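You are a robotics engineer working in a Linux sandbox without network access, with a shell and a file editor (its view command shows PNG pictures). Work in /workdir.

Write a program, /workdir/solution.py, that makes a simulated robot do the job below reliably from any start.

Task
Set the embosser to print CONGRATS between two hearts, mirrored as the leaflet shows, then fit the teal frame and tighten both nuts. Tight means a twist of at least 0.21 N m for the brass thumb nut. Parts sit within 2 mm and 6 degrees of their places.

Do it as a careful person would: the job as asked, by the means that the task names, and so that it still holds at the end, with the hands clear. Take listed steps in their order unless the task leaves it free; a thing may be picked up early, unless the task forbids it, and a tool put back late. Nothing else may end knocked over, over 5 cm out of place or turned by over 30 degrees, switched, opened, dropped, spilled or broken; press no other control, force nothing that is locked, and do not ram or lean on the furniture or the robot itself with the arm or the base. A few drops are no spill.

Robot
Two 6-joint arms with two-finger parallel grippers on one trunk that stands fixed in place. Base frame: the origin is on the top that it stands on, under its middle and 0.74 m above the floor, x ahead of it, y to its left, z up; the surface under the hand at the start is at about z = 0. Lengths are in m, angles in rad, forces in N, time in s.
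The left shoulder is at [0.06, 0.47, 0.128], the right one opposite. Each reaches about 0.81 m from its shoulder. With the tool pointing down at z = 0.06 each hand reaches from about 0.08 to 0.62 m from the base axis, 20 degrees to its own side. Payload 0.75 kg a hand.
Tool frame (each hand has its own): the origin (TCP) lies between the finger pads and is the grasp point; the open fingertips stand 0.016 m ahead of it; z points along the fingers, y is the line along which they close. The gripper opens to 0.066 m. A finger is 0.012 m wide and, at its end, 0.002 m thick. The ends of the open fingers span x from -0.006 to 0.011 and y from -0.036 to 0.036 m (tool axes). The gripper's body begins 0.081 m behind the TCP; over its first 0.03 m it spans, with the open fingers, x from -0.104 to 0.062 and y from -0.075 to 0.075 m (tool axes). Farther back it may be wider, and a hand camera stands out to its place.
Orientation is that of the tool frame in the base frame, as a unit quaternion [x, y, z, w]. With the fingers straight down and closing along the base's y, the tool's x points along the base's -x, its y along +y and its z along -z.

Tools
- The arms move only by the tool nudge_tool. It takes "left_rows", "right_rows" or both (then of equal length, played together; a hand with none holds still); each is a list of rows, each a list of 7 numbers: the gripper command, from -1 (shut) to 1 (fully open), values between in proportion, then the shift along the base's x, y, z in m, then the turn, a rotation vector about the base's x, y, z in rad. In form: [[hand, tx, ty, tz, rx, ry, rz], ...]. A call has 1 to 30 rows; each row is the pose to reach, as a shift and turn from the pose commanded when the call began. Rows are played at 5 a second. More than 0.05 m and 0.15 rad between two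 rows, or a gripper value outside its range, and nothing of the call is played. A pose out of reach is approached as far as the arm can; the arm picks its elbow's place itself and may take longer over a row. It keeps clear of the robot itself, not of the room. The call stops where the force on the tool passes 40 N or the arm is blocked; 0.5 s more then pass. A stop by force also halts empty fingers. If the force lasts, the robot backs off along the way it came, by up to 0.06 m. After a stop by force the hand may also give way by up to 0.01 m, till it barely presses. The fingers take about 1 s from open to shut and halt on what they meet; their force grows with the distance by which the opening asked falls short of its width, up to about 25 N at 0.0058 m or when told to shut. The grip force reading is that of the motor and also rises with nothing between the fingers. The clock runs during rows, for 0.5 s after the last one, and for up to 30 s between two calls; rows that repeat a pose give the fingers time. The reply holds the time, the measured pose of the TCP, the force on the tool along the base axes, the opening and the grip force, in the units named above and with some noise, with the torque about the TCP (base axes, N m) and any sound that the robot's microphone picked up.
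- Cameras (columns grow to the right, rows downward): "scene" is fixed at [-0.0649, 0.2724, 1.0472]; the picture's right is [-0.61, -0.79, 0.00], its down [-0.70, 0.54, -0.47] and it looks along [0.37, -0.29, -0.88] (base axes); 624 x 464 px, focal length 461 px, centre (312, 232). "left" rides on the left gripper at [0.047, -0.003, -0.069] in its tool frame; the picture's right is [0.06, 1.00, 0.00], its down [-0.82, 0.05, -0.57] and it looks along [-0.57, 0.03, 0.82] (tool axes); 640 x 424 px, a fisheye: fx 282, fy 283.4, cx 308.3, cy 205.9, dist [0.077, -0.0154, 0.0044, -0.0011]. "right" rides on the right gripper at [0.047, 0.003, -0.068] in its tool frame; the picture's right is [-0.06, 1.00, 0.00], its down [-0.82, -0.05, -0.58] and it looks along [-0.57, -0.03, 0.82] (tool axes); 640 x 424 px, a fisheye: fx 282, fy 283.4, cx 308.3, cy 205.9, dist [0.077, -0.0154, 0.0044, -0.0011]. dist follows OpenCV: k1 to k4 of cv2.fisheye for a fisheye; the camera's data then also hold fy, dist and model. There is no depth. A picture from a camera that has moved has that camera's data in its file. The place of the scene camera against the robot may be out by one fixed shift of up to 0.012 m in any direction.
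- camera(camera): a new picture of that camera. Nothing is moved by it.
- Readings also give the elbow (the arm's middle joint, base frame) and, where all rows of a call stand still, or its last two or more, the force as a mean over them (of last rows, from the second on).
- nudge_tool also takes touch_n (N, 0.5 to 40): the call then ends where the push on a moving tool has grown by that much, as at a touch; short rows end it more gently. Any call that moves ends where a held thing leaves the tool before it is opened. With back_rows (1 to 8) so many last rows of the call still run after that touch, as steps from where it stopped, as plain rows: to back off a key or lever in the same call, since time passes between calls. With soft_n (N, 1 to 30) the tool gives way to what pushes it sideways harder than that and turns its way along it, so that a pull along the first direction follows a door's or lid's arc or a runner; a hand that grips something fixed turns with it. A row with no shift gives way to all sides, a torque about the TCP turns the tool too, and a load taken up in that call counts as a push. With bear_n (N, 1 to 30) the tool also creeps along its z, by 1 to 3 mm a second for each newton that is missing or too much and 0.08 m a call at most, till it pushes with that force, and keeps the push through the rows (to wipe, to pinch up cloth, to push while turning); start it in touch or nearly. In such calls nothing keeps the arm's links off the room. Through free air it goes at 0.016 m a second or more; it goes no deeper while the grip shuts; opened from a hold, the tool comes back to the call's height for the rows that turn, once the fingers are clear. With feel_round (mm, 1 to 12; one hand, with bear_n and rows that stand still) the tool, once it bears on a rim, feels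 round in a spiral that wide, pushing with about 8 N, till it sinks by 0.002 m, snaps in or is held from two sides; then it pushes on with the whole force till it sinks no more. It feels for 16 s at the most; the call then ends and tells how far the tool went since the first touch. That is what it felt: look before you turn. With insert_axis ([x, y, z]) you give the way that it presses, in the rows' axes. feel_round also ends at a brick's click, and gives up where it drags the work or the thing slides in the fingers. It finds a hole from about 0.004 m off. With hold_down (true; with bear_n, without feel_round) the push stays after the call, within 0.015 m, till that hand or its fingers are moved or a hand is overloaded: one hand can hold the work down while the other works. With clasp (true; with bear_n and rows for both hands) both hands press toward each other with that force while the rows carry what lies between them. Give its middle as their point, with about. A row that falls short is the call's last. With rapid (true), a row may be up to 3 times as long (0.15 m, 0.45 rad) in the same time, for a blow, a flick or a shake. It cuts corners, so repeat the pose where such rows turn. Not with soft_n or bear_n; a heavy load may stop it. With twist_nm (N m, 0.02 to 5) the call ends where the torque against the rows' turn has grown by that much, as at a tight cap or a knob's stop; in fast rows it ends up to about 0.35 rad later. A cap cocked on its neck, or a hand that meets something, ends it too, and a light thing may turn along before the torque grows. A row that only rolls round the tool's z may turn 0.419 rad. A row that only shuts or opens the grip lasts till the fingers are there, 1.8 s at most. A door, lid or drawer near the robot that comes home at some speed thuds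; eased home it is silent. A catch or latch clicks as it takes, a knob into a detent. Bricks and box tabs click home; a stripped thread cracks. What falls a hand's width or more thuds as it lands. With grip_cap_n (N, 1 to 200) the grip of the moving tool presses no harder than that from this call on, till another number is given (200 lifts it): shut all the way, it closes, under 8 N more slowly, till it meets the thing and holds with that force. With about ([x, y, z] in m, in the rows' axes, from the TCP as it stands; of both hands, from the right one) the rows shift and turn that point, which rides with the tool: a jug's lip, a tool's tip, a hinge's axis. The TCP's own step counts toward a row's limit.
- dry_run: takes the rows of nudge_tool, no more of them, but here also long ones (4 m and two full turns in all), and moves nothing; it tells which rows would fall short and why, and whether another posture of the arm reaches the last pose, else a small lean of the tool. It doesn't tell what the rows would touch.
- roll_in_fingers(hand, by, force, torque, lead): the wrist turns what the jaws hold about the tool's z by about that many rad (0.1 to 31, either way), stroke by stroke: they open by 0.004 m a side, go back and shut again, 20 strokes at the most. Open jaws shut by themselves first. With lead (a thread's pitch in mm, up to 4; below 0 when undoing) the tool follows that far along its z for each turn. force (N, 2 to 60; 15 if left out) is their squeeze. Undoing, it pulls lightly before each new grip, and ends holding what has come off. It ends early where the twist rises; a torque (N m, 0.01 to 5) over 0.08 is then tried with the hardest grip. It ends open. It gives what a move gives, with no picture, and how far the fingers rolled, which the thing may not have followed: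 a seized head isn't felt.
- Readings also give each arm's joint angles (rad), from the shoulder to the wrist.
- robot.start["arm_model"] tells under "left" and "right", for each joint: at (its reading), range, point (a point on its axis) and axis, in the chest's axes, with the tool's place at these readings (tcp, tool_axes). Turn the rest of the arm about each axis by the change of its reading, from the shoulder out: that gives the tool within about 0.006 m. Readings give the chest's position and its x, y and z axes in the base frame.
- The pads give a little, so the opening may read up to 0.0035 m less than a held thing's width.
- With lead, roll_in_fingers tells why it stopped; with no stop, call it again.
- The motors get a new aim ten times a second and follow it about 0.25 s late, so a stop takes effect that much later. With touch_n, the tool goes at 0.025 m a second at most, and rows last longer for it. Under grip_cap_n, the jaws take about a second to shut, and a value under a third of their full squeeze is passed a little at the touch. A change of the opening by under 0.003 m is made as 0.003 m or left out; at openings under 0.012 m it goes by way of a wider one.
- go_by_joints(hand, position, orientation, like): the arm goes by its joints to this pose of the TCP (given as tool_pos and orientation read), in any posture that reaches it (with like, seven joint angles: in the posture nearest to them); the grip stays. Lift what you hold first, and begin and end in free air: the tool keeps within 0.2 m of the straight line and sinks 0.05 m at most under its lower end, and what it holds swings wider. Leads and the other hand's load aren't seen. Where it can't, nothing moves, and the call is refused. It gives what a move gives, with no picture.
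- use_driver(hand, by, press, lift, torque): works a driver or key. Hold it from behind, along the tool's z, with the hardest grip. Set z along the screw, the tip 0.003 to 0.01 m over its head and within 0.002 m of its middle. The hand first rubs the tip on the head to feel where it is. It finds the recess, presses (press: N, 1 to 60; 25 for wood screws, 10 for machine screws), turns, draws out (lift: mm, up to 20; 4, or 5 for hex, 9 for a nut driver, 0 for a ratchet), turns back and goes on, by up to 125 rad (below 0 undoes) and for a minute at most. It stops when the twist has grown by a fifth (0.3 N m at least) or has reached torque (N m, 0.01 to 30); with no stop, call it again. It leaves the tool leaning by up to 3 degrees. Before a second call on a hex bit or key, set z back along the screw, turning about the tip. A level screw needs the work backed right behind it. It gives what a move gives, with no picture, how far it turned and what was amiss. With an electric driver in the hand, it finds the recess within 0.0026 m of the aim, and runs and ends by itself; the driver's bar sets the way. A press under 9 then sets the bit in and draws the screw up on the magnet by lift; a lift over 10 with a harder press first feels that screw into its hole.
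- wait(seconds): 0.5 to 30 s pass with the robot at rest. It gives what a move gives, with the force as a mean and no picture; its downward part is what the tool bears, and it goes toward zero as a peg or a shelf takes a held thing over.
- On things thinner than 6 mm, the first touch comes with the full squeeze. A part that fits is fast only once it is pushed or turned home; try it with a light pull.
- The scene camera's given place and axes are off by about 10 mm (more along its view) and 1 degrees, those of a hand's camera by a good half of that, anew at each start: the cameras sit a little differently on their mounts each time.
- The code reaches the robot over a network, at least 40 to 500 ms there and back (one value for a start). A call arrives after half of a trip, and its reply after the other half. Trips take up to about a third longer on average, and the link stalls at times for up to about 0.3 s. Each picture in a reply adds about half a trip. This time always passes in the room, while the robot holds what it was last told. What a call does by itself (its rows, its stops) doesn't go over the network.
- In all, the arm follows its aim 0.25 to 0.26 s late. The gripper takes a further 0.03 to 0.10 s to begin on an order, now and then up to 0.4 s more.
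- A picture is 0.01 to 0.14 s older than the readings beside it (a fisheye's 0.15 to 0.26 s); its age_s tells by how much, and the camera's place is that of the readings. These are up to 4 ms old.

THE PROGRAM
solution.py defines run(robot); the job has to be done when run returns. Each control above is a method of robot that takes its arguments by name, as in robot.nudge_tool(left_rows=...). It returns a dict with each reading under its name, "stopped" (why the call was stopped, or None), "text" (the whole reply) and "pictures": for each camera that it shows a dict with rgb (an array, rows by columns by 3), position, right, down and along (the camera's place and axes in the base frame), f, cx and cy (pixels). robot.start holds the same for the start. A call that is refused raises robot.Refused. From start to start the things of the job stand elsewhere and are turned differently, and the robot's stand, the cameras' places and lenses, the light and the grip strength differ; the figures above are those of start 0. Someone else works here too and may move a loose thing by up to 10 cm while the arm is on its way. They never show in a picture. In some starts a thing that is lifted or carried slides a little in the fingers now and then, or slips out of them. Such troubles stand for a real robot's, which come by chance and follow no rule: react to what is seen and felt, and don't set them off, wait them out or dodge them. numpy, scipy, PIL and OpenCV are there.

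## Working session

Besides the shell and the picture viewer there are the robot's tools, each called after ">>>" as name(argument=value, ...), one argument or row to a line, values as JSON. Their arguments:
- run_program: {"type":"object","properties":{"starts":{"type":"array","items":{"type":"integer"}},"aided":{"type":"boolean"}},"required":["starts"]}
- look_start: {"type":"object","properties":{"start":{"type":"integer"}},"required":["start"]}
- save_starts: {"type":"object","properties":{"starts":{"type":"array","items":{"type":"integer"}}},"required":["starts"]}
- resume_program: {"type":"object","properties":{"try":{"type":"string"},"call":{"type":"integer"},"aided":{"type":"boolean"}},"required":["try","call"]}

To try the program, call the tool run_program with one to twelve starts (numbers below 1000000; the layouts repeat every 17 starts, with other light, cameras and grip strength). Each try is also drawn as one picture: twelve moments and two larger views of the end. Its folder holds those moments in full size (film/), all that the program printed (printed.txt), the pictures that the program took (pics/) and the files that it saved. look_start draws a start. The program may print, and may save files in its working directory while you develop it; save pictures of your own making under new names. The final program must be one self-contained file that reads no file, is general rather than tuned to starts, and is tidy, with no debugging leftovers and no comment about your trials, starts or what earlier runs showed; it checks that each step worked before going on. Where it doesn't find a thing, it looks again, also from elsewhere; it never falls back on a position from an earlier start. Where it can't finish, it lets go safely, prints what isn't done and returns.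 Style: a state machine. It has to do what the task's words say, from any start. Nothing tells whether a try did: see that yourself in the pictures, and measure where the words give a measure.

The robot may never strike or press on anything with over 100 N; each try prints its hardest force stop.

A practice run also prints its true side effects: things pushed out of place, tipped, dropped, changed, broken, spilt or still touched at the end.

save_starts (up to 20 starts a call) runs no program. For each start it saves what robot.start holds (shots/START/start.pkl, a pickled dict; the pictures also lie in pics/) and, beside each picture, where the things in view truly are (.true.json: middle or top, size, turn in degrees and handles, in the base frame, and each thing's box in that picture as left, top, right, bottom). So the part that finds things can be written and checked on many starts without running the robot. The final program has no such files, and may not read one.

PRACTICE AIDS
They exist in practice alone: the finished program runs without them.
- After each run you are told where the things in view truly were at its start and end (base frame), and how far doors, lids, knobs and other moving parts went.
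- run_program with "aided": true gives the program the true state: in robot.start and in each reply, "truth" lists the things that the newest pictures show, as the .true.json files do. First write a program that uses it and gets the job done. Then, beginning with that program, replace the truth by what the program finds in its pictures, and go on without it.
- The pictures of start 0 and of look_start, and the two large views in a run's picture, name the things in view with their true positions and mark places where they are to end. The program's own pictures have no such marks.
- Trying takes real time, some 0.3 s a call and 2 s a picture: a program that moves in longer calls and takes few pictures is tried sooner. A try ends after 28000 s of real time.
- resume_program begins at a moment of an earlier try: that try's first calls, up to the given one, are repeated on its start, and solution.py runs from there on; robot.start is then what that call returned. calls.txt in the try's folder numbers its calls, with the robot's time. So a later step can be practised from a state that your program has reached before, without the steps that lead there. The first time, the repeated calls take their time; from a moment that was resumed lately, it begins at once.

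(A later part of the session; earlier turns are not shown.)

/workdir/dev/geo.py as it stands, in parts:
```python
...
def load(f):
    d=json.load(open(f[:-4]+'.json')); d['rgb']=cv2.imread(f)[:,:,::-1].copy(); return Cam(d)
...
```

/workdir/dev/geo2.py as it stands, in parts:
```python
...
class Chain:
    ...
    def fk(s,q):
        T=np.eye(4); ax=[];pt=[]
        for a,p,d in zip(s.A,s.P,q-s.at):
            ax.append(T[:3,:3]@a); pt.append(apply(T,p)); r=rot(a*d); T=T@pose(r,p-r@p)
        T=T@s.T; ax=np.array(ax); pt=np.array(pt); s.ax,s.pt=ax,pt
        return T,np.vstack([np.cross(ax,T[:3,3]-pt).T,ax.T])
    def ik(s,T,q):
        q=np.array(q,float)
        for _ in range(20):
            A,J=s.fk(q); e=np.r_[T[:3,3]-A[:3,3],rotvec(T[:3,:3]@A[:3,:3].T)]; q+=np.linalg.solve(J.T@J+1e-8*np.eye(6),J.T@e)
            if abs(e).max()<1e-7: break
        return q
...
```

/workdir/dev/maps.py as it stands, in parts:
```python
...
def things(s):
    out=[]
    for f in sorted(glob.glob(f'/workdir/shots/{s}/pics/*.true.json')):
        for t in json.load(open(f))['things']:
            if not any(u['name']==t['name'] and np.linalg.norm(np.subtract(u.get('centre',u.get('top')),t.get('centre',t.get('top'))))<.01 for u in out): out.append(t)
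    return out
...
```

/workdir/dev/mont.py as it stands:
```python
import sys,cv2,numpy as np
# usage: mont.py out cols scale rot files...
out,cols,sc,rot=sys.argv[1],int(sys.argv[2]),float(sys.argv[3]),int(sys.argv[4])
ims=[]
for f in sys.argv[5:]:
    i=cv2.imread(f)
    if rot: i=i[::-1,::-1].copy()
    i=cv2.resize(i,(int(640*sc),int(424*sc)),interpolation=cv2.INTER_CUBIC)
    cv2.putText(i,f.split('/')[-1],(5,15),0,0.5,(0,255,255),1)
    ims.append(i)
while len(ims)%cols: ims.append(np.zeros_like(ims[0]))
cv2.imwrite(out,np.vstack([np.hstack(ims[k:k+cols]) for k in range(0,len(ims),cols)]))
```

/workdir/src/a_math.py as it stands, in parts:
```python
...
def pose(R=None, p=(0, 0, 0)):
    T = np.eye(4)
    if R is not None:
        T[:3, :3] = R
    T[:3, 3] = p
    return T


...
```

View /workdir/dev/a.png

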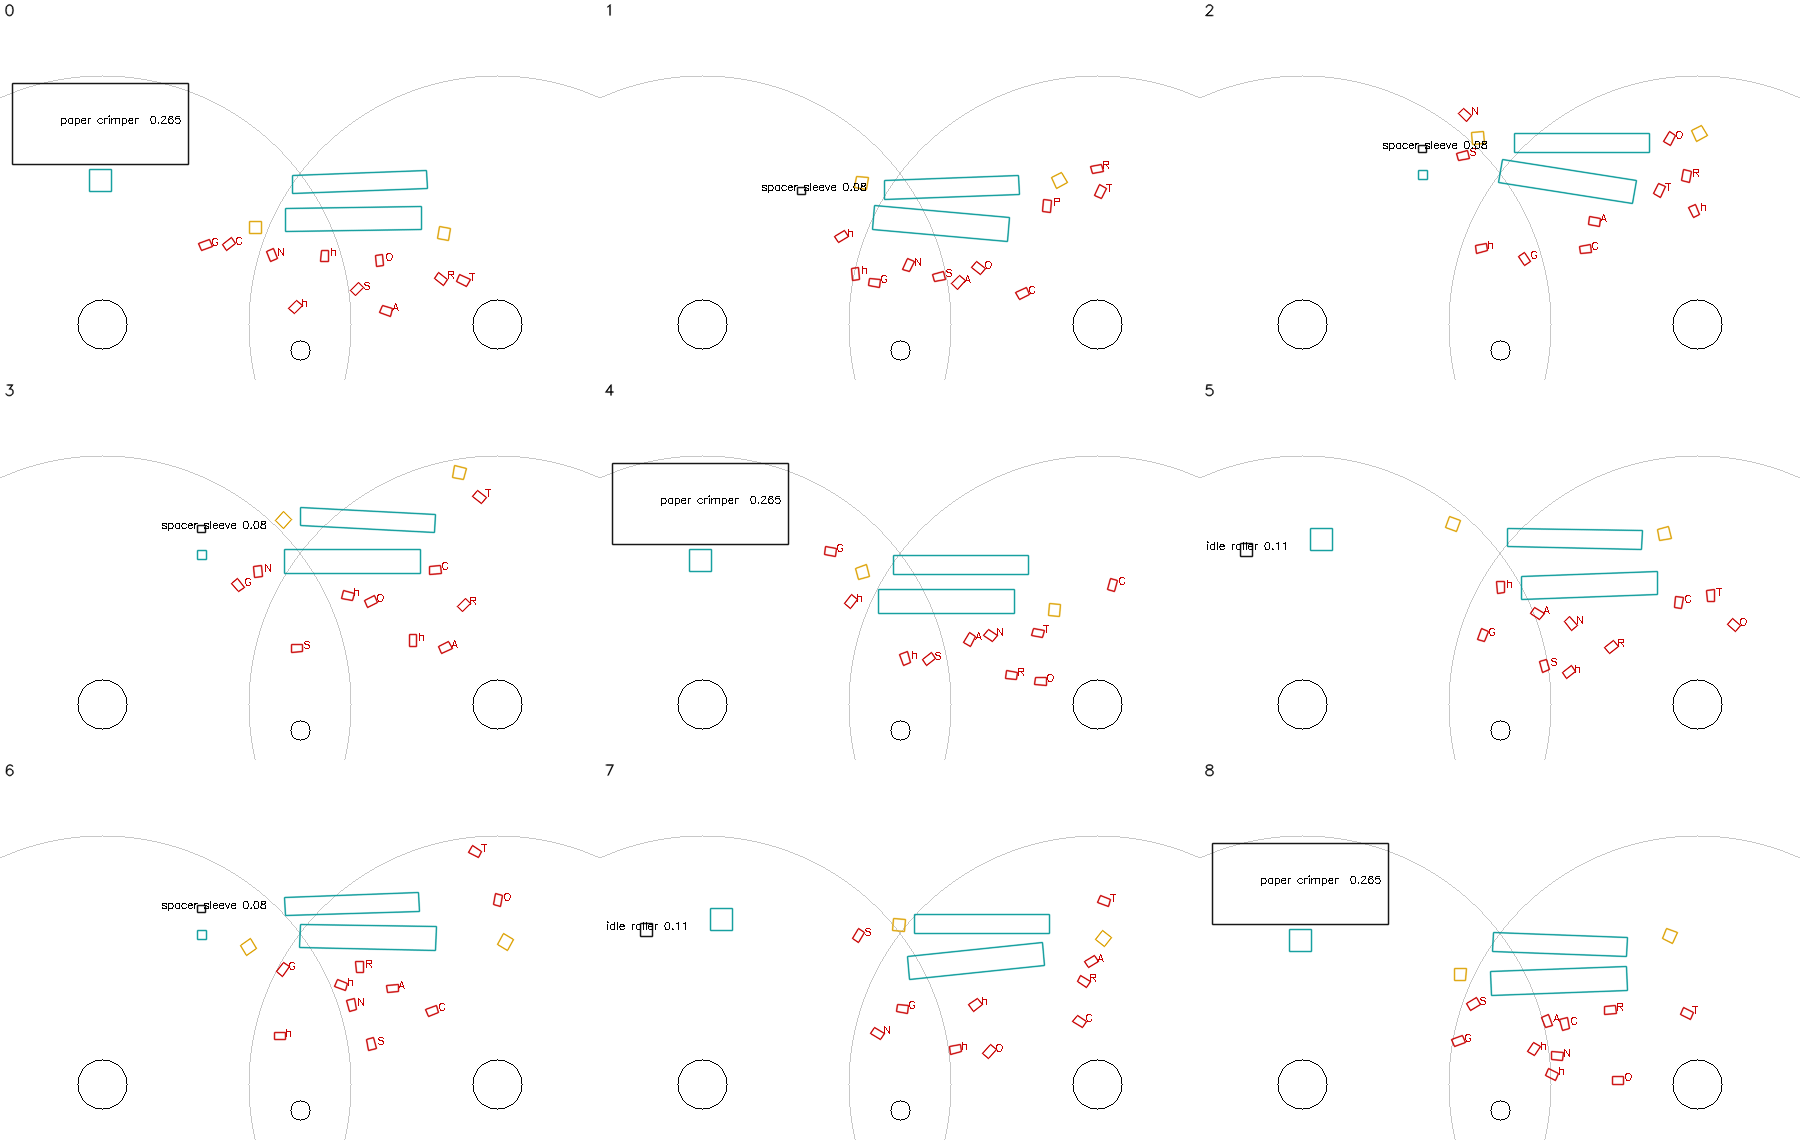

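View /workdir/dev/b.png

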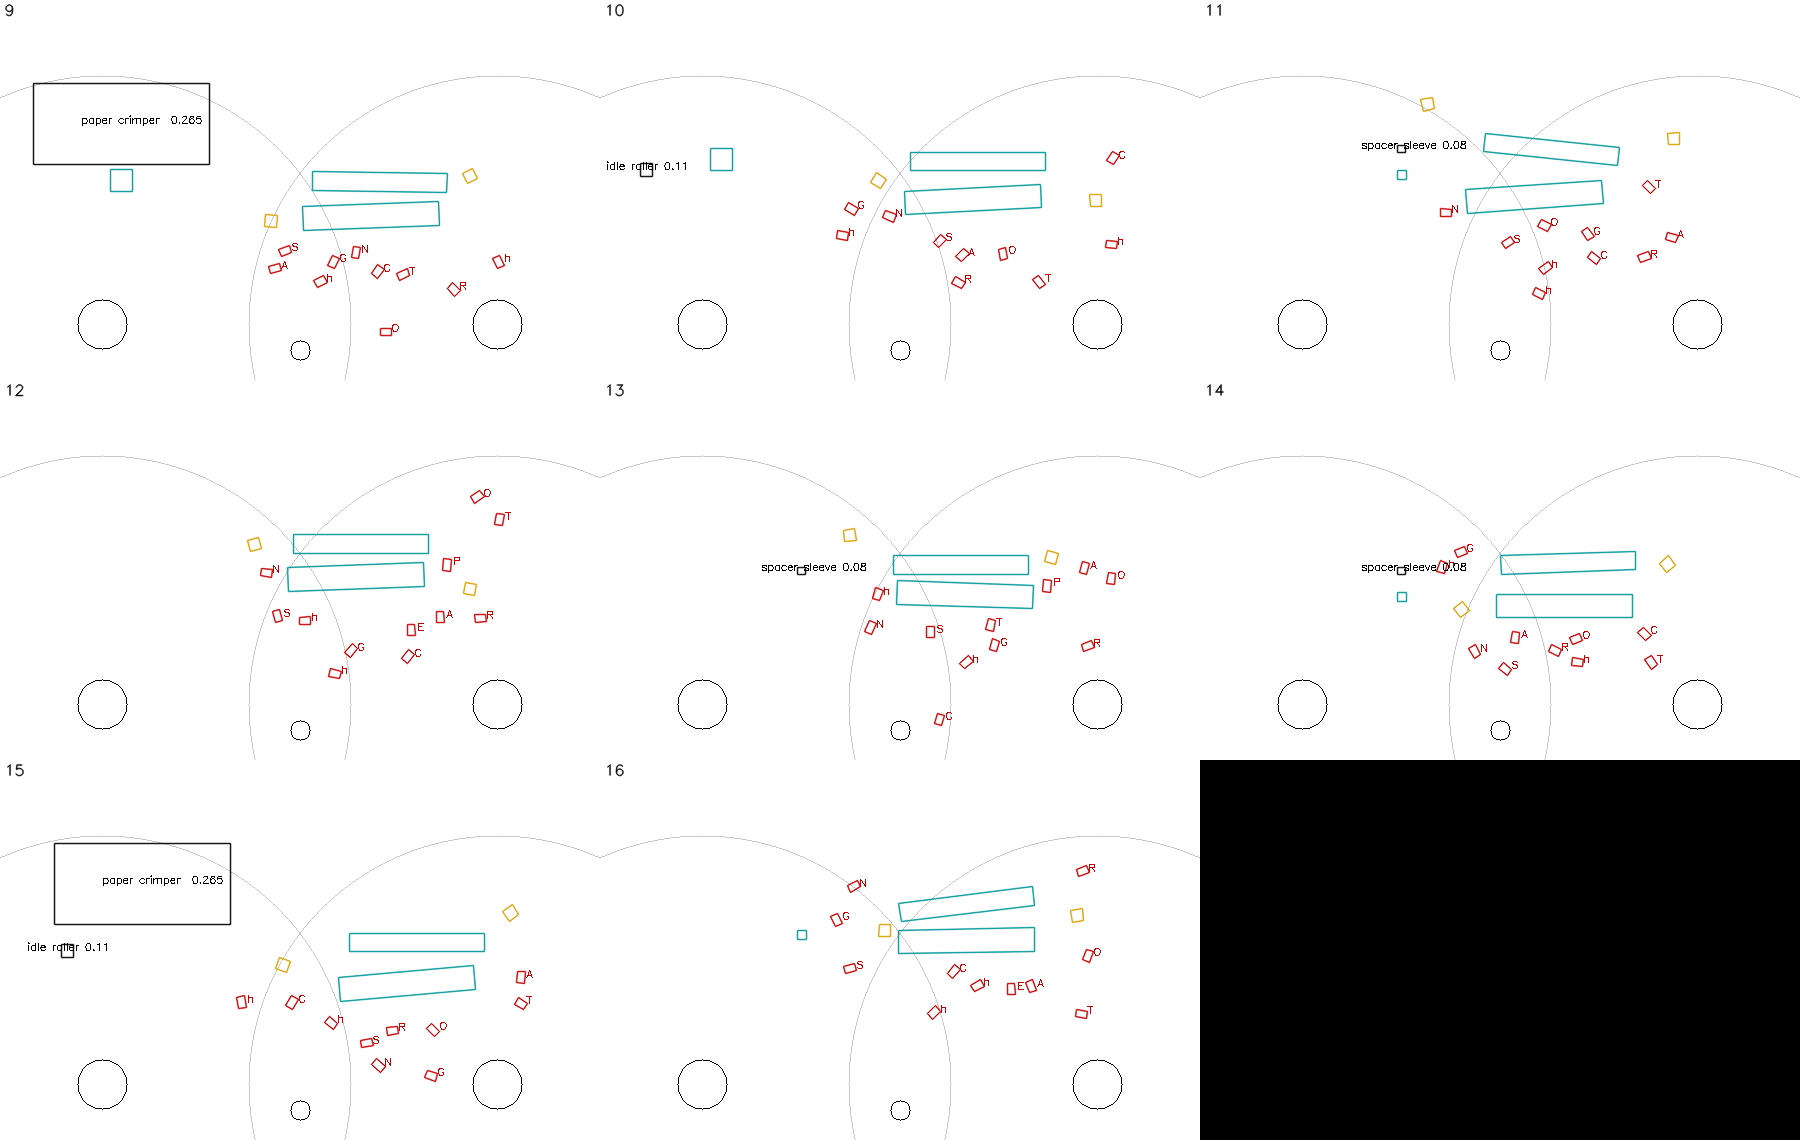

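```bash
cd /workdir; cat > dev/fric.py <<'E'
exec(open('/workdir/dev/geo2.py').read().split("if __name__")[0])
s=int(sys.argv[1])
L=pickle.load(open(f'runs/004_start{s}/log.pkl','rb')); s0=L[0]['r']; ch={h:Chain(s0['arm_model'][h]) for h in('left','right')}
np.set_printoptions(precision=1,suppress=True,linewidth=220,formatter={'float':lambda x:f'{x:6.1f}'})
prev={}
for e in L:
    if e['kind']!='move': continue
    h=e['h']; r=e['r']; c=ch[h]; q0=np.array(r[h+'_joint angles'])[[0,1,3,4,5,6]]
    qc=c.ik(pose(e['R'],e['p']),q0); T,J=c.fk(q0); tau=J.T@np.r_[r[h+'_wrist_force'],r[h+'_torque']]
    if h in prev: print(h[0],'dqc',(qc-prev[h][0])*1e3,'dq',(q0-prev[h][1])*1e3,'err',(qc-q0)*1e3,'tau*10',tau*10)
    prev[h]=(qc,q0)
E
python3 dev/fric.py 12 | cut -c1-200 | head -90
```

```text
r dqc [ -23.9 -394.3  727.7    0.0 -333.4  -24.1] dq [ -16.0 -389.0  712.0   -9.0 -330.0   -7.0] err [  -8.7   -6.7    5.6   12.5   -5.8  -15.6] tau*10 [   2.0   -3.2  -27.7    1.3  -15.8    0.3]
r dqc [  23.9  451.8 -444.0    0.0   -7.8   23.9] dq [  14.0  436.0 -412.0    0.0  -24.0   12.0] err [   1.3    9.1  -26.4   12.6   10.4   -3.6] tau*10 [  -5.4   11.0   36.8   -3.3   21.0   -1.3]
r dqc [-239.8 -239.7  412.6   -0.1 -172.8 -239.8] dq [-230.0 -222.0  387.0    3.0 -163.0 -227.0] err [  -8.5   -8.6   -0.8    9.4    0.6  -16.5] tau*10 [  -0.5    0.2  -26.9    0.1  -16.8    0.9]
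r dqc [ 104.3   81.1 -134.3    0.4   52.6  889.5] dq [  98.0   70.0 -125.0   -8.0   65.0  883.0] err [  -2.3    2.4  -10.1   17.8  -11.8   -9.9] tau*10 [  -3.8    2.7   28.2   -3.3   17.0   -1.4]
r dqc [ -19.5   11.1   58.5   -0.1  -70.2  765.9] dq [  -9.0   18.0   33.0   -2.0  -54.0  768.0] err [ -12.8   -4.5   15.5   19.7  -28.0  -12.0] tau*10 [   4.0  -13.9  -19.2   -0.0   -5.9   -1.3]
r dqc [  -0.0  -56.5  -66.2   -0.0  122.7    0.1] dq [   0.0  -37.0  -47.0    2.0  119.0    0.0] err [ -12.8  -23.9   -3.7   17.7  -24.3  -11.9] tau*10 [   2.9   18.6   13.0   -0.0   -1.2   -1.3]
r dqc [ 155.1  239.3 -220.8   -0.1  -18.6  155.1] dq [ 147.0  220.0 -220.0    0.0  -20.0  150.0] err [  -4.7   -4.6   -4.5   17.6  -22.9   -6.9] tau*10 [  -4.5   11.8   35.0   -3.0   19.4   -1.3]
r dqc [ 115.7  239.4 -412.0   -0.1  172.5  115.8] dq [ 113.0  248.0 -421.0    1.0  177.0  112.0] err [  -2.0  -13.2    4.6   16.5  -27.5   -3.1] tau*10 [  -3.8   17.6   40.2   -2.2   25.6   -1.2]
r dqc [-115.5 -285.3  343.8   -0.5  -58.7  670.0] dq [ -93.0 -208.0  262.0   14.0  -42.0  525.0] err [ -24.6  -90.5   86.4    2.0  -44.2  141.9] tau*10 [   0.5   -0.0  -32.0   -1.5  -24.1   -1.5]
r dqc [   0.1    0.1   -0.2   -0.6    0.3  785.7] dq [  -5.0   -2.0    5.0    7.0   -2.0    2.0] err [ -19.4  -88.4   81.2   -5.6  -41.9  925.6] tau*10 [   5.2   -3.1  -33.3    0.8  -23.7   -1.0]
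r dqc [   9.0 -242.7  285.6    1.1  -42.8 -1562.2] dq [  16.0 -256.0  311.0  -22.0  -70.0 -1522.0] err [ -26.5  -75.1   55.8   17.6  -14.7  885.4] tau*10 [  -5.0    0.4  -29.2   -0.8  -19.6    1.6]
r dqc [  59.1  382.2 -478.5    0.0   97.4 -1511.7] dq [  44.0  352.0 -459.0   12.0   82.0 -1531.0] err [ -11.4  -44.9   36.3    5.6    0.7  904.7] tau*10 [  -1.5   13.0   36.8   -0.1   23.3    1.1]
r dqc [ -68.2 -139.0  192.2   -0.6  -53.0 -853.5] dq [ -63.0 -118.0  181.0   15.0  -54.0 -864.0] err [ -16.6  -65.9   47.5  -10.0    1.7  915.3] tau*10 [  -2.1   -3.5  -34.1   -0.2  -23.5    1.3]
r dqc [  68.4  158.1 -155.6   -0.5   -2.7 -716.8] dq [  52.0  150.0 -167.0    9.0   23.0 -727.0] err [  -0.2  -57.9   59.0  -19.5  -24.0  925.4] tau*10 [  -1.9   13.0   39.9   -1.5   25.8    0.7]
r dqc [-243.5 -328.8  522.4   -0.2 -193.7 -243.3] dq [-220.0 -321.0  534.0   -2.0 -208.0 -229.0] err [ -23.7  -65.7   47.4  -17.7   -9.8  911.2] tau*10 [   2.4   -2.0  -31.5    3.2  -19.9    1.7]
r dqc [-186.0 -125.1  173.6   -0.1  -48.7 -185.9] dq [-178.0 -131.0  183.0    0.0  -51.0 -178.0] err [ -31.6  -59.8   38.0  -17.8   -7.4  903.3] tau*10 [   0.6   -1.5  -27.5    2.7  -16.0    1.9]
r dqc [ 390.7 -152.1  228.4    1.5  -76.1 1960.7] dq [ 386.0 -161.0  239.0  -20.0 -108.0 1962.0] err [ -26.9  -50.9   27.4    3.7   24.5  902.0] tau*10 [  -3.6    0.7  -15.3   -2.0  -10.8   -0.5]
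r dqc [ 260.8  416.7 -576.5    0.1  159.6  260.8] dq [ 242.0  410.0 -581.0   -4.0  182.0  244.0] err [  -8.2  -44.1   31.9    7.7    2.1  918.8] tau*10 [  -2.6    6.4   33.1   -1.0   19.8   -0.8]
r dqc [-290.5   63.8 -138.7   -0.2   74.0 1280.4] dq [-268.0   70.0 -152.0  -12.0   96.0 1293.0] err [ -30.7  -50.4   45.2   19.6  -19.9  906.2] tau*10 [   3.1   13.5   37.6    0.6   21.1   -1.0]
r dqc [  -0.0   -0.0    0.0    0.0   -0.0   -0.0] dq [   0.0    4.0   -7.0    0.0   10.0    0.0] err [ -30.7  -54.4   52.2   19.6  -29.9  906.2] tau*10 [  -0.5   10.2   35.5   -0.1   21.1   -0.4]
r dqc [   0.0    0.0   -0.0    0.0    0.0    0.0] dq [   0.0    0.0   -1.0    0.0   -3.0    2.0] err [ -30.7  -54.4   53.2   19.6  -26.9  904.2] tau*10 [   3.9   -0.9   15.5    1.2   12.7   -1.3]
r dqc [  -0.0    0.0    0.0    0.0    0.0   -0.0] dq [   0.0    1.0    0.0    0.0   -2.0    0.0] err [ -30.7  -55.4   53.2   19.6  -24.9  904.2] tau*10 [  -1.8    1.4   19.7   -1.0   14.6   -1.1]
r dqc [   0.0   -0.0    0.0   -0.0   -0.0    0.0] dq [   0.0    2.0   -2.0    0.0    5.0    0.0] err [ -30.7  -57.4   55.2   19.6  -29.9  904.2] tau*10 [   3.6    6.7   29.8    1.6   18.5   -1.0]
r dqc [  -0.0    0.0   -0.0   -0.0    0.0   -0.0] dq [   0.0    0.0   -2.0    0.0    0.0    0.0] err [ -30.7  -57.4   57.2   19.6  -29.9  904.2] tau*10 [   5.0    5.9   22.5    2.2   14.5   -1.0]
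r dqc [  -2.4    3.2   -5.1    0.0    2.0   -2.4] dq [   0.0    2.0    0.0    0.0    0.0    0.0] err [ -33.2  -56.2   52.1   19.6  -28.0  901.7] tau*10 [  -3.8    9.0   33.3   -1.2   20.7   -0.5]
r dqc [  -2.4    3.2   -5.1    0.0    2.0   -2.4] dq [  -2.0    1.0   -3.0    0.0    0.0    0.0] err [ -33.6  -54.0   50.0   19.6  -26.0  899.3] tau*10 [   4.3   10.7   38.7    2.4   23.3    0.0]
r dqc [  -2.4    3.2   -5.2    0.0    2.0   -2.4] dq [  -4.0    4.0   -7.0    0.0    4.0    0.0] err [ -32.0  -54.9   51.8   19.6  -28.0  896.8] tau*10 [   0.9   11.5   38.6    1.5   23.0    0.2]
r dqc [  -2.4    3.2   -5.2    0.0    2.0   -2.4] dq [  -3.0    3.0   -6.0    0.0    1.0    0.0] err [ -31.4  -54.7   52.6   19.6  -27.0  894.4] tau*10 [   6.4    6.8   33.2    4.1   21.2    1.1]
r dqc [  -2.4    3.2   -5.2    0.0    2.0   -2.4] dq [   0.0    4.0   -5.0    0.0    2.0    0.0] err [ -33.8  -55.5   52.3   19.6  -26.9  892.0] tau*10 [   2.5   11.5   39.1    2.3   23.3    1.1]
r dqc [  -2.4    3.2   -5.3    0.0    2.1   -2.4] dq [  -4.0    2.0   -5.0    0.0    4.0   -2.0] err [ -32.2  -54.2   52.1   19.6  -28.9  891.6] tau*10 [   2.3   11.2   36.1    2.7   21.2    1.5]
r dqc [   2.4   -3.2    5.3   -0.0   -2.1    2.4] dq [   0.0    1.0   -2.0    0.0    0.0   -2.0] err [ -29.8  -58.5   59.3   19.6  -30.9  896.0] tau*10 [   2.5   -3.9    5.2    2.1    6.6    0.9]
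r dqc [   2.4   -3.2    5.2   -0.0   -2.0    2.4] dq [   0.0    0.0    0.0    0.0   -2.0    0.0] err [ -27.4  -61.7   64.6   19.6  -31.0  898.4] tau*10 [   5.8   -3.3    1.3    3.0    3.2    0.4]
r dqc [   2.4   -3.2    5.2   -0.0   -2.0    2.4] dq [   0.0    0.0    2.0    0.0   -4.0    2.0] err [ -25.0  -64.9   67.8   19.6  -29.0  898.8] tau*10 [  -1.6  -12.4  -23.9   -1.0  -11.7   -0.2]
r dqc [   2.4   -3.2    5.2   -0.0   -2.0    2.4] dq [   0.0    0.0    2.0    0.0    0.0    0.0] err [ -22.6  -68.0   71.0   19.6  -31.0  901.3] tau*10 [  -1.0  -12.8  -25.5   -0.8  -12.8   -0.6]
r dqc [   2.4   -3.2    5.1   -0.0   -2.0    2.4] dq [   0.0    0.0    5.0    0.0   -3.0    0.0] err [ -20.2  -71.2   71.1   19.6  -30.0  903.7] tau*10 [  -2.4  -10.6  -29.5   -1.7  -16.8   -1.0]
r dqc [   2.4   -3.2    5.1   -0.0   -2.0    2.4] dq [   2.0    0.0    9.0    0.0   -4.0    0.0] err [ -19.7  -74.4   67.2   19.6  -27.9  906.2] tau*10 [  -1.1   -1.8  -27.5   -1.4  -19.1   -1.1]
r dqc [   2.5   -3.1    5.1   -0.0   -2.0    2.5] dq [   4.0   -1.0    1.0    0.0    0.0    4.0] err [ -21.2  -76.5   71.3   19.6  -29.9  904.6] tau*10 [  -1.0   -7.1  -32.5   -1.5  -20.5   -1.3]
r dqc [   2.5   -3.1    5.1   -0.0   -1.9    2.5] dq [   1.0    0.0    7.0    0.0   -3.0    1.0] err [ -19.8  -79.6   69.4   19.6  -28.8  906.1] tau*10 [  -3.8   -5.5  -35.5   -2.2  -23.0   -0.9]
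r dqc [   2.5   -3.1    5.0   -0.0   -1.9    2.5] dq [   4.0   -2.0    4.0    0.0    0.0    4.0] err [ -21.3  -80.7   70.4   19.6  -30.7  904.6] tau*10 [  -3.2    0.4  -33.1   -1.6  -24.1   -1.0]
r dqc [   2.5   -3.1    5.0   -0.0   -1.9    2.5] dq [   2.0   -4.0    5.0    0.0   -4.0    3.0] err [ -20.8  -79.8   70.4   19.6  -28.7  904.1] tau*10 [   0.2   -2.0  -33.8   -0.6  -23.8   -1.0]
r dqc [   2.5   -3.1    5.0   -0.0   -1.9    2.5] dq [   3.0   -3.0    5.0    0.0   -1.0    4.0] err [ -21.3  -79.9   70.4   19.6  -29.5  902.6] tau*10 [  -1.1   -1.9  -35.8   -1.8  -25.0   -1.1]
r dqc [   2.5   -3.1    4.9   -0.0   -1.9    2.5] dq [   2.0   -4.0    7.0    0.0   -2.0    2.0] err [ -20.8  -79.0   68.3   19.6  -29.4  903.1] tau*10 [  -2.3   -2.1  -34.2   -1.9  -23.9   -1.1]
r dqc [  -5.0    6.1   -9.9    0.0    3.8   -5.0] dq [   0.0   -1.0    2.0    0.0    2.0    0.0] err [ -25.8  -71.8   56.4   19.6  -27.7  898.1] tau*10 [  -2.2   13.6    6.5   -1.0   -2.2   -0.5]
r dqc [  -5.0    6.2  -10.0    0.0    3.8   -5.0] dq [   0.0    0.0   -2.0    0.0    0.0    0.0] err [ -30.8  -65.6   48.4   19.6  -23.8  893.1] tau*10 [   0.2   18.7   25.9    1.1    9.9    0.5]
r dqc [  -4.9    6.3  -10.1    0.0    3.9   -4.9] dq [  -4.0    0.0  -10.0    0.0    5.0   -4.0] err [ -31.7  -59.4   48.2   19.6  -24.9  892.2] tau*10 [  -1.4   11.3   33.7    1.2   19.2    1.3]
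r dqc [   2.2    3.5   -5.7   -0.0    2.2    2.2] dq [  -1.0    0.0   -5.0    0.0    3.0    0.0] err [ -28.5  -55.9   47.6   19.6  -25.8  894.4] tau*10 [   3.7   13.3   37.9    2.6   21.7    0.7]
r dqc [   2.2    3.5   -5.7   -0.0    2.2    2.2] dq [   0.0    3.0  -11.0    0.0    4.0    0.0] err [ -26.3  -55.4   52.9   19.6  -27.6  896.6] tau*10 [  -4.8    9.2   34.3   -0.9   20.7    0.9]
r dqc [   2.2    3.5   -5.7   -0.0    2.2    2.2] dq [   0.0    4.0   -5.0    0.0    2.0    0.0] err [ -24.1  -55.9   52.2   19.6  -27.4  898.8] tau*10 [  -4.2    6.4   33.6   -1.2   21.6    0.1]
r dqc [   2.2    3.5   -5.8   -0.0    2.2    2.2] dq [   0.0    3.0   -7.0    0.0    5.0    0.0] err [ -21.9  -55.3   53.4   19.6  -30.1  901.0] tau*10 [   2.5    6.9   33.6    1.5   21.2   -0.3]
r dqc [   2.2    3.5   -5.8   -0.0    2.2    2.2] dq [   1.0    4.0   -4.0    0.0    0.0    0.0] err [ -20.7  -55.8   51.6   19.6  -27.9  903.1] tau*10 [  -3.7   11.9   38.2   -2.0   22.6   -0.8]
r dqc [   2.2    3.6   -5.8   -0.0    2.3    2.2] dq [   2.0    3.0   -7.0    0.0    3.0    0.0] err [ -20.6  -55.3   52.8   19.6  -28.6  905.3] tau*10 [  -0.9   10.1   37.0   -1.0   22.7   -1.5]
r dqc [  -2.2   -3.6    5.8    0.0   -2.3   -2.2] dq [   0.0    0.0   -1.0    0.0   -1.0    0.0] err [ -22.7  -58.8   59.6   19.6  -29.9  903.1] tau*10 [  -3.1   -0.5   12.0   -2.1   10.0   -1.3]
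r dqc [  -2.2   -3.5    5.8    0.0   -2.2   -2.2] dq [   0.0    0.0    0.0    0.0   -2.0    0.0] err [ -24.9  -62.3   65.4   19.6  -30.1  901.0] tau*10 [  -2.2   -2.3   -0.3   -1.2    1.4   -0.7]
r dqc [  -2.2   -3.5    5.8    0.0   -2.2   -2.2] dq [   0.0    0.0    1.0    0.0   -2.0    0.0] err [ -27.1  -65.9   70.2   19.6  -30.4  898.8] tau*10 [  -1.8   -8.0  -24.1   -1.1  -14.3   -0.1]
r dqc [  -2.2   -3.5    5.7    0.0   -2.2   -2.2] dq [   0.0    0.0    6.0    0.0   -2.0    0.0] err [ -29.3  -69.4   69.9   19.6  -30.6  896.6] tau*10 [  -0.2   -9.7  -27.4   -0.6  -15.6   -0.4]
r dqc [  -2.2   -3.5    5.7    0.0   -2.2   -2.2] dq [   0.0    0.0    8.0    0.0   -3.0    0.0] err [ -31.5  -72.9   67.6   19.6  -29.8  894.4] tau*10 [   3.5   -5.2  -30.5    2.0  -19.8    0.7]
r dqc [  -2.2   -3.5    5.7    0.0   -2.2   -2.2] dq [   0.0    0.0    4.0    0.0   -2.0    0.0] err [ -33.7  -76.4   69.2   19.6  -29.9  892.2] tau*10 [   3.1   -3.5  -32.5    1.7  -22.1    1.1]
r dqc [  -2.2   -3.5    5.6    0.0   -2.2   -2.2] dq [  -3.0    0.0    7.0    0.0   -3.0   -2.0] err [ -32.9  -79.8   67.9   19.6  -29.1  891.9] tau*10 [   4.3   -9.6  -38.7    2.0  -23.6    1.0]
r dqc [  -2.2   -3.5    5.6    0.0   -2.1   -2.2] dq [   0.0   -3.0    5.0    0.0   -2.0    0.0] err [ -35.2  -80.3   68.5   19.6  -29.2  889.7] tau*10 [   5.5   -2.4  -33.6    2.9  -23.0    1.2]
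r dqc [  -2.2   -3.4    5.6    0.0   -2.1   -2.3] dq [  -4.0   -6.0    7.0    0.0   -4.0   -3.0] err [ -33.4  -77.7   67.0   19.6  -27.4  890.4] tau*10 [  -1.3   -5.4  -37.8    0.2  -25.2    1.1]
r dqc [  -2.3   -3.4    5.5    0.0   -2.1   -2.3] dq [  -3.0   -3.0    7.0   -2.0   -1.0   -4.0] err [ -32.7  -78.1   65.5   21.6  -28.5  892.2] tau*10 [   1.0   -4.7  -36.7    1.6  -24.5    1.7]
r dqc [  -2.3   -3.4    5.5    0.0   -2.1   -2.3] dq [  -2.0   -4.0    5.0    0.0   -2.0   -1.0] err [ -32.9  -77.5   66.0   21.6  -28.5  890.9] tau*10 [   6.3   -6.1  -36.5    3.7  -23.6    1.5]
r dqc [  -2.3   -3.4    5.5    0.0   -2.1   -2.3] dq [  -2.0   -5.0    5.0    0.0   -2.0   -2.0] err [ -33.2  -75.9   66.5   21.6  -28.6  890.6] tau*10 [   1.5   -6.1  -33.4    1.4  -21.4    1.2]
r dqc [   4.6    6.8  -11.0   -0.0    4.1    4.6] dq [   0.0    0.0    2.0    0.0    0.0    0.0] err [ -28.7  -69.1   53.5   21.6  -24.5  895.2] tau*10 [  -3.3    8.4   -1.5   -0.6   -5.5    0.7]
r dqc [   4.5    6.9  -11.1   -0.0    4.2    4.5] dq [   0.0    0.0   -7.0    0.0    5.0    0.0] err [ -24.2  -62.3   49.5   21.6  -25.2  899.7] tau*10 [  -1.2   11.9   28.3    0.4   15.0    0.2]
r dqc [   4.5    6.9  -11.2   -0.0    4.3    4.5] dq [   0.0    0.0  -12.0    0.0    6.0    0.0] err [ -19.7  -55.4   50.2   21.6  -26.9  904.2] tau*10 [  -0.4    9.1   32.5   -0.5   19.5   -1.0]
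r dqc [  -0.0   -1.8   -2.4   -0.0    4.2    0.0] dq [   0.0    0.0   -3.0    0.0    3.0    0.0] err [ -19.7  -57.2   50.9   21.6  -25.7  904.2] tau*10 [  -5.1    9.8   33.0   -2.4   19.5   -0.8]
r dqc [  -0.0   -1.8   -2.4   -0.0    4.2    0.0] dq [   2.0    0.0   -2.0    0.0    4.0    0.0] err [ -21.7  -59.0   50.4   21.6  -25.5  904.2] tau*10 [  -5.3   14.3   32.8   -2.3   17.1   -0.8]
r dqc [  -0.0   -1.8   -2.4   -0.0    4.2    0.0] dq [   0.0    0.0    0.0    0.0    3.0    0.0] err [ -21.7  -60.8   48.0   21.6  -24.2  904.2] tau*10 [   2.0   13.4   29.7    0.4   15.4   -0.9]
r dqc [  -0.0   -1.8   -2.5   -0.0    4.3    0.0] dq [   0.0    0.0   -7.0    0.0    7.0    0.0] err [ -21.7  -62.6   52.5   21.6  -27.0  904.2] tau*10 [  -5.3   14.0   33.5   -2.8   17.9   -1.4]
r dqc [  -0.0   -1.8   -2.5   -0.0    4.3    0.0] dq [   0.0    0.0   -2.0    0.0    4.0    0.0] err [ -21.7  -64.3   52.0   21.6  -26.7  904.2] tau*10 [  -8.8   16.0   27.4   -4.0   12.2   -1.3]
r dqc [  -0.0   -1.7   -2.5   -0.0    4.3    0.0] dq [   0.0    0.0   -3.0    0.0    3.0    0.0] err [ -21.7  -66.1   52.5   21.6  -25.5  904.2] tau*10 [  -4.5    8.3   23.6   -2.1   12.9   -0.6]
r dqc [   0.0    1.7    2.5    0.0   -4.3   -0.0] dq [   0.0    0.0   -2.0    0.0    0.0    0.0] err [ -21.7  -64.3   57.0   21.6  -29.7  904.2] tau*10 [   0.7    8.5   16.4    0.2    8.6   -0.5]
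r dqc [   0.0    1.8    2.5    0.0   -4.3   -0.0] dq [   0.0    0.0    0.0    0.0   -5.0    0.0] err [ -21.7  -62.6   59.5   21.6  -29.0  904.2] tau*10 [  -0.4    3.5    0.5   -0.6   -0.4   -0.8]
r dqc [   0.0    1.8    2.5    0.0   -4.3   -0.0] dq [   0.0    0.0    0.0    0.0   -5.0    0.0] err [ -21.7  -60.8   62.0   21.6  -28.2  904.2] tau*10 [  -1.7   -9.0   -7.1   -1.5   -0.7   -0.8]
r dqc [   0.0    1.8    2.4    0.0   -4.2   -0.0] dq [   2.0    0.0    0.0    0.0   -2.0    0.0] err [ -23.7  -59.0   64.4   21.6  -30.5  904.2] tau*10 [  -3.3  -13.7  -12.3   -2.3   -2.4   -0.8]
r dqc [   0.0    1.8    2.4    0.0   -4.2   -0.0] dq [   0.0    0.0    0.0    0.0   -4.0    0.0] err [ -23.7  -57.2   66.9   21.6  -30.7  904.2] tau*10 [  -2.2   -8.3   -5.4   -1.2    0.2   -0.5]
r dqc [   0.0    1.8    2.4    0.0   -4.2   -0.0] dq [   0.0    0.0    2.0    0.0   -7.0    2.0] err [ -23.7  -55.4   67.2   21.6  -27.9  902.2] tau*10 [  -1.8  -15.0  -16.8   -1.8   -5.1   -1.1]
r dqc [   0.0    1.9    2.4    0.0   -4.2   -0.0] dq [   0.0    2.0    0.0    0.0   -1.0    0.0] err [ -23.7  -55.5   69.6   21.6  -31.2  902.2] tau*10 [   3.3  -13.5  -13.6    0.6   -3.4   -1.0]
r dqc [   0.0    1.9    2.3    0.0   -4.2   -0.0] dq [   0.0    2.0    3.0    0.0   -6.0    0.0] err [ -23.7  -55.6   68.9   21.6  -29.4  902.1] tau*10 [  -2.2  -14.5  -14.3   -1.4   -3.5   -0.8]
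r dqc [   0.0    1.9    2.3    0.0   -4.2   -0.0] dq [   0.0    1.0    0.0    0.0   -1.0    0.0] err [ -23.7  -54.7   71.3   21.6  -32.6  902.1] tau*10 [  -2.3  -15.5  -13.5   -1.6   -2.4   -0.9]
r dqc [   0.0    1.9    2.3    0.0   -4.2   -0.0] dq [   0.0    2.0    2.0    0.0   -5.0    0.0] err [ -23.7  -54.8   71.5   21.6  -31.8  902.1] tau*10 [  -0.6  -18.3  -14.1   -0.9   -1.4   -1.1]
r dqc [   0.0    1.9    2.3    0.0   -4.2   -0.0] dq [   0.0    2.0    3.0    0.0   -4.0    0.0] err [ -23.7  -54.9   70.8   21.6  -32.0  902.1] tau*10 [  -3.6  -17.5  -14.2   -2.6   -2.1   -1.2]
r dqc [   0.0    1.9    2.2    0.0   -4.2   -0.0] dq [   0.0    2.0    2.0    0.0   -5.0    0.0] err [ -23.7  -54.9   71.0   21.6  -31.2  902.1] tau*10 [  -4.2  -12.1  -11.9   -2.5   -2.8   -1.0]
r dqc [  -0.0   -3.9   -4.5   -0.0    8.4    0.0] dq [   0.0    0.0    2.0    0.0    5.0    0.0] err [ -23.7  -58.8   64.5   21.6  -27.8  902.1] tau*10 [  -2.4   -5.5   -5.4   -1.0   -2.2   -0.4]
r dqc [  -0.0   -3.8   -4.6   -0.0    8.4    0.0] dq [   0.0    0.0    0.0    0.0    7.0    0.0] err [ -23.7  -62.6   59.9   21.6  -26.4  902.1] tau*10 [   1.6   -0.8   -1.2    0.3   -1.4   -0.6]
r dqc [  -0.0   -3.7   -4.7   -0.0    8.4    0.0] dq [   0.0    0.0    0.0    0.0    9.0    0.0] err [ -23.7  -66.4   55.2   21.6  -26.9  902.2] tau*10 [  -4.2   13.5   17.2   -1.9    5.9   -0.6]
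r dqc [-551.6 -763.5  489.5   -0.4  275.3 -2122.2] dq [-520.0 -805.0  544.0   26.0  221.0 -2088.0] err [ -55.3  -24.9    0.7   -4.8   27.4  868.0] tau*10 [   4.1   -3.4  -25.0    3.4  -14.4    0.9]
l dqc [ 401.7  422.1 -291.5    0.2 -130.8  401.6] dq [ 404.0  398.0 -251.0   -9.0 -145.0  403.0] err [   5.4   20.8   -9.4   -2.2  -11.3    4.7] tau*10 [  -2.8    7.2   29.6   -1.4   18.0   -0.9]
l dqc [  41.0  342.3 -231.1    0.0 -111.3   40.9] dq [  42.0  342.0 -217.0    0.0 -124.0   44.0] err [   4.4   21.1  -23.5   -2.2    1.4    1.6] tau*10 [   1.1    9.1   35.3    1.0   23.6   -0.6]
```

```bash
cd /workdir; cat > dev/quant.py <<'E'
exec(open('/workdir/dev/geo2.py').read().split("if __name__")[0])
np.set_printoptions(precision=2,suppress=True,linewidth=220,formatter={'float':lambda x:f'{x:7.2f}'})
s=0
L=pickle.load(open(f'runs/004_start{s}/log.pkl','rb')); s0=L[0]['r']; ch={h:Chain(s0['arm_model'][h]) for h in('left','right')}
print(s0['arm_model']['right']); print(s0.keys()); 
k=0
for e in L:
    if e['kind']!='move' or e['h']!='right': continue
    k+=1
    if not 22<k<50: continue
    h=e['h']; r=e['r']; c=ch[h]; q0=np.array(r[h+'_joint angles'])[[0,1,3,4,5,6]]; Q=2*math.pi/4096
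    qq=np.round(q0/Q)*Q
    print(q0/Q,(np.array(r[h+'_tool_pos'])-c.fk(q0)[0][:3,3])*1e3,(np.array(r[h+'_tool_pos'])-c.fk(qq)[0][:3,3])*1e3)
print(r['text'])
E
python3 dev/quant.py
```

```text
{'at': [0.22794, -0.16266, 0.0, 1.5125, -0.00017, 1.81043, 0.2255], 'range': [[-3.05433, 3.05433], [-1.81514, 1.22173], [0.0, 0.0], [0.03491, 3.10669], [-3.05433, 3.05433], [-1.8326, 2.19911], [-3.05433, 3.05433]], 'point': [[0.06, -0.47, -0.048], [0.06, -0.47, 0.0], [0.06, -0.47, 0.0], [0.0699, -0.4677, 0.3057], [0.26, -0.4236, 0.3496], [0.3551, -0.4016, 0.3715], [0.3532, -0.402, 0.2667]], 'axis': [[0.0, 0.0, 1.0], [-0.226, 0.9741, 0.0], [0.0, 0.0, 0.0], [-0.226, 0.9741, 0.0], [0.9504, 0.2205, 0.2192], [-0.2259, 0.9741, -0.0002], [-0.0181, -0.0044, -0.9998]], 'slides': [False, False, False, False, False, False, False], 'tcp': [0.3515, -0.4024, 0.1718], 'tool_axes': [[-0.9999, -0.0015, 0.0173], [-0.0016, 1.0, -0.0044], [-0.0173, -0.0044, -0.9998]]}
dict_keys(['stopped', 'text', 'clock', 'left_tool_pos', 'left_orientation', 'left_wrist_force', 'left_torque', 'left_opening', 'left_gripper_force', 'left_joint angles', 'left_elbow', 'right_tool_pos', 'right_orientation', 'right_wrist_force', 'right_torque', 'right_opening', 'right_gripper_force', 'right_joint angles', 'right_elbow', 'chest position', 'chest axes', 'truth', 'pictures', 'arm_model'])
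[ 640.82  275.10 1021.53  -12.39  767.94  980.46] [   0.23   -0.82   -0.35] [   0.56   -0.75   -0.22]
[ 639.51  275.10 1021.53  -12.39  764.68  980.46] [  -0.56   -0.15   -0.82] [  -0.01   -0.13   -0.70]
[ 639.51  276.41 1021.53  -12.39  764.68  980.46] [  -0.48   -0.23   -0.03] [   0.05   -0.24   -0.11]
[ 639.51  276.41 1021.53  -12.39  765.98  979.80] [  -0.36   -0.10   -0.24] [   0.12   -0.18   -0.32]
[ 638.21  277.71 1019.57  -12.39  767.94  979.80] [  -0.22    0.02    0.33] [  -0.10    0.26    0.71]
[ 636.90  279.66 1016.31  -12.39  769.24  978.50] [  -0.22    0.21   -0.18] [  -0.18   -0.04   -0.07]
[ 636.25  280.97 1015.01  -12.39  770.54  975.89] [   0.46   -0.11    0.17] [   0.48    0.04    0.18]
[ 632.34  283.58 1011.75  -12.39  770.54  973.94] [  -0.29    0.14    0.02] [  -0.22    0.47    0.41]
[ 631.69  285.53 1007.84  -12.39  771.20  971.98] [  -0.21   -0.34   -0.25] [   0.10   -0.47    0.14]
[ 631.69  285.53 1007.84  -12.39  771.20  971.98] [  -0.01   -0.24   -0.15] [   0.30   -0.37    0.24]
[ 631.69  285.53 1007.84  -12.39  771.20  971.98] [  -0.01   -0.14   -0.15] [   0.30   -0.27    0.24]
[ 631.69  285.53 1007.84  -12.39  771.20  971.98] [  -0.01   -0.14   -0.15] [   0.30   -0.27    0.24]
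[ 631.69  285.53 1010.44  -12.39  769.24  972.63] [  -0.02   -0.18   -0.16] [   0.11   -0.56   -0.02]
[ 633.65  285.53 1013.70  -12.39  766.63  972.63] [  -0.05   -0.29   -0.10] [   0.42   -0.23    0.35]
[ 634.95  285.53 1016.96  -12.39  765.98  975.24] [  -0.22   -0.03    0.15] [  -0.05   -0.04    0.49]
[ 636.90  285.53 1019.57  -12.39  765.98  975.89] [   0.52    0.09    0.31] [   0.82    0.22    0.81]
[ 638.21  285.53 1022.83  -12.39  763.37  978.50] [   0.02   -0.43    0.17] [   0.01   -0.39    0.56]
[ 640.82  284.23 1024.13  -12.39  762.07  980.46] [  -0.25   -0.66   -0.48] [  -0.12   -0.89   -0.69]
[ 642.77  284.23 1028.70  -12.39  760.11  984.37] [  -0.50   -0.40   -0.51] [  -0.23   -0.47   -0.54]
[ 644.08  283.58 1030.65  -12.39  760.11  985.02] [   0.03   -0.24    0.54] [   0.19   -0.11    0.97]
[ 645.38  280.97 1031.96  -12.39  760.11  985.02] [  -0.05   -0.66   -0.41] [  -0.18   -0.58   -0.37]
[ 646.03  280.97 1034.56  -12.39  758.81  986.32] [   0.32   -0.24    0.16] [   0.55   -0.05    0.36]
[ 645.38  280.97 1033.26  -12.39  761.42  986.32] [   0.03    0.23    0.40] [  -0.23    0.10    0.33]
[ 641.47  279.66 1026.09  -12.39  764.68  983.06] [  -0.20   -0.29   -0.53] [  -0.33   -0.09   -0.34]
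[ 641.47  280.97 1020.87  -12.39  766.63  983.06] [  -0.23   -0.12    0.41] [  -0.30    0.15    0.49]
[ 641.47  280.97 1018.27  -12.39  767.94  983.06] [   0.07    0.04    0.43] [  -0.16    0.07    0.35]
[ 641.47  282.27 1012.40  -12.39  769.24  983.06] [  -0.23   -0.61   -0.60] [  -0.57   -0.74   -0.95]
clock: 97.7
left_tool_pos: [0.2792, 0.3307, 0.2505]
left_orientation: [0.001, 1.0, 0.004, 0.004]
left_wrist_force: [0.0, -0.2, 0.1]
left_torque: [0.01, 0.04, -0.01]
left_opening: 0.0661
left_gripper_force: 0.0
left_joint angles: [0.576, -0.326, 0.0, 1.834, -0.012, 1.634, 0.572]
left_elbow: [0.027, 0.4921, 0.431]
right_tool_pos: [0.3117, -0.0981, 0.0541]
right_orientation: [0.255, 0.967, -0.016, 0.005]
right_wrist_force: [-5.9, -7.1, -0.1]
right_torque: [0.1, -0.05, 0.02]
right_opening: 0.0431
right_gripper_force: 0.1
right_joint angles: [0.984, 0.433, 0.0, 1.553, -0.019, 1.18, 1.508]
right_elbow: [0.1602, -0.3199, 0.3749]
right joints allow a turn about the tool's z of: [1.396, -4.538]
chest position: [0.0001, 0.0, 0.1282]
chest axes: [[1.0, 0.0, 0.0], [0.0, 1.0, 0.0], [0.0, 0.0, 1.0]]
```

```bash
cd /workdir; python3 - <<'E'
exec(open('/workdir/dev/maps.py').read().split("if __name__")[0])
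for s in (2,14,16,5):
    for t in things(s):
        if 'tile' not in t['name'] and 'thumb' not in t['name']: print(s,t)
E
ls runs/004_start12/pics | tail -20; python3 dev/mont.py dev/a.png 3 1 0 runs/004_start12/pics/*left.png; python3 dev/mont.py dev/b.png 2 1.5 0 shots/14/pics/000_scene.png shots/2/pics/000_scene.png shots/16/pics/000_scene.png shots/11/pics/000_scene.png
```

```text
2 {'name': 'embosser rail', 'centre': [0.401, -0.161, 0.021], 'size': [0.324, 0.056, 0.042], 'yaw': -99.0, 'tilt': 0, 'foot_top_z': [0.0, 0.042], 'box': [7, 67, 278, 189]}
2 {'name': 'clamp frame', 'centre': [0.493, -0.195, 0.005], 'size': [0.32, 0.044, 0.01], 'yaw': -90.0, 'tilt': 0, 'foot_top_z': [0.0, 0.01], 'box': [143, 186, 247, 222]}
2 {'name': 'spacer sleeve', 'centre': [0.479, 0.184, 0.066], 'size': [0.018, 0.018, 0.08], 'yaw': -90.0, 'tilt': 0, 'foot_top_z': [0.026, 0.106]}
2 {'name': 'brass bush', 'centre': [0.417, 0.184, 0.027], 'size': [0.021, 0.021, 0.016], 'yaw': -90.0, 'tilt': 0, 'foot_top_z': [0.019, 0.035], 'box': [441, 146, 462, 160]}
14 {'name': 'embosser rail', 'centre': [0.295, -0.153, 0.021], 'size': [0.324, 0.056, 0.042], 'yaw': -90.0, 'tilt': 0, 'foot_top_z': [0.0, 0.042], 'box': [-28, -59, 270, 107]}
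14 {'name': 'clamp frame', 'centre': [0.398, -0.163, 0.005], 'size': [0.32, 0.044, 0.01], 'yaw': -88.0, 'tilt': 0, 'foot_top_z': [0.0, 0.01], 'box': [6, 74, 252, 158]}
14 {'name': 'spacer sleeve', 'centre': [0.379, 0.234, 0.066], 'size': [0.018, 0.018, 0.08], 'yaw': -90.0, 'tilt': 0, 'foot_top_z': [0.026, 0.106], 'box': [464, 124, 525, 178]}
14 {'name': 'brass bush', 'centre': [0.317, 0.234, 0.027], 'size': [0.021, 0.021, 0.016], 'yaw': -90.0, 'tilt': 0, 'foot_top_z': [0.019, 0.035], 'box': [480, 64, 506, 91]}
16 {'name': 'embosser rail', 'centre': [0.403, -0.158, 0.021], 'size': [0.324, 0.056, 0.042], 'yaw': -89.0, 'tilt': 0, 'foot_top_z': [0.0, 0.042], 'box': [66, 143, 312, 216]}
16 {'name': 'clamp frame', 'centre': [0.49, -0.159, 0.005], 'size': [0.32, 0.044, 0.01], 'yaw': -83.0, 'tilt': 0, 'foot_top_z': [0.0, 0.01], 'box': [198, 217, 305, 249]}
16 {'name': 'brass bush', 'centre': [0.417, 0.234, 0.027], 'size': [0.021, 0.021, 0.016], 'yaw': -90.0, 'tilt': 0, 'foot_top_z': [0.019, 0.035]}
5 {'name': 'embosser rail', 'centre': [0.344, -0.213, 0.021], 'size': [0.324, 0.056, 0.042], 'yaw': 92.0, 'tilt': 0, 'foot_top_z': [0.0, 0.042], 'box': [-25, 29, 20, 87]}
5 {'name': 'clamp frame', 'centre': [0.455, -0.178, 0.005], 'size': [0.32, 0.044, 0.01], 'yaw': -91.0, 'tilt': 0, 'foot_top_z': [0.0, 0.01], 'box': [-34, 93, 40, 151]}
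5 {'name': 'idle roller', 'centre': [0.429, 0.604, 0.061], 'size': [0.03, 0.03, 0.11], 'yaw': -90.0, 'tilt': 0, 'foot_top_z': [0.006, 0.116], 'box': [415, 110, 467, 161]}
5 {'name': 'hand wheel', 'centre': [0.453, 0.425, 0.014], 'size': [0.052, 0.052, 0.027], 'yaw': 90.0, 'tilt': 0, 'foot_top_z': [0.0, 0.027], 'box': [254, 102, 299, 146]}
142_right.json
142_right.png
147_right.json
147_right.png
155_left.json
155_left.png
157_left.json
157_left.png
159_left.json
159_left.png
161_left.json
161_left.png
164_left.json
164_left.png
166_left.json
166_left.png
168_left.json
168_left.png
171_left.json
171_left.png
```

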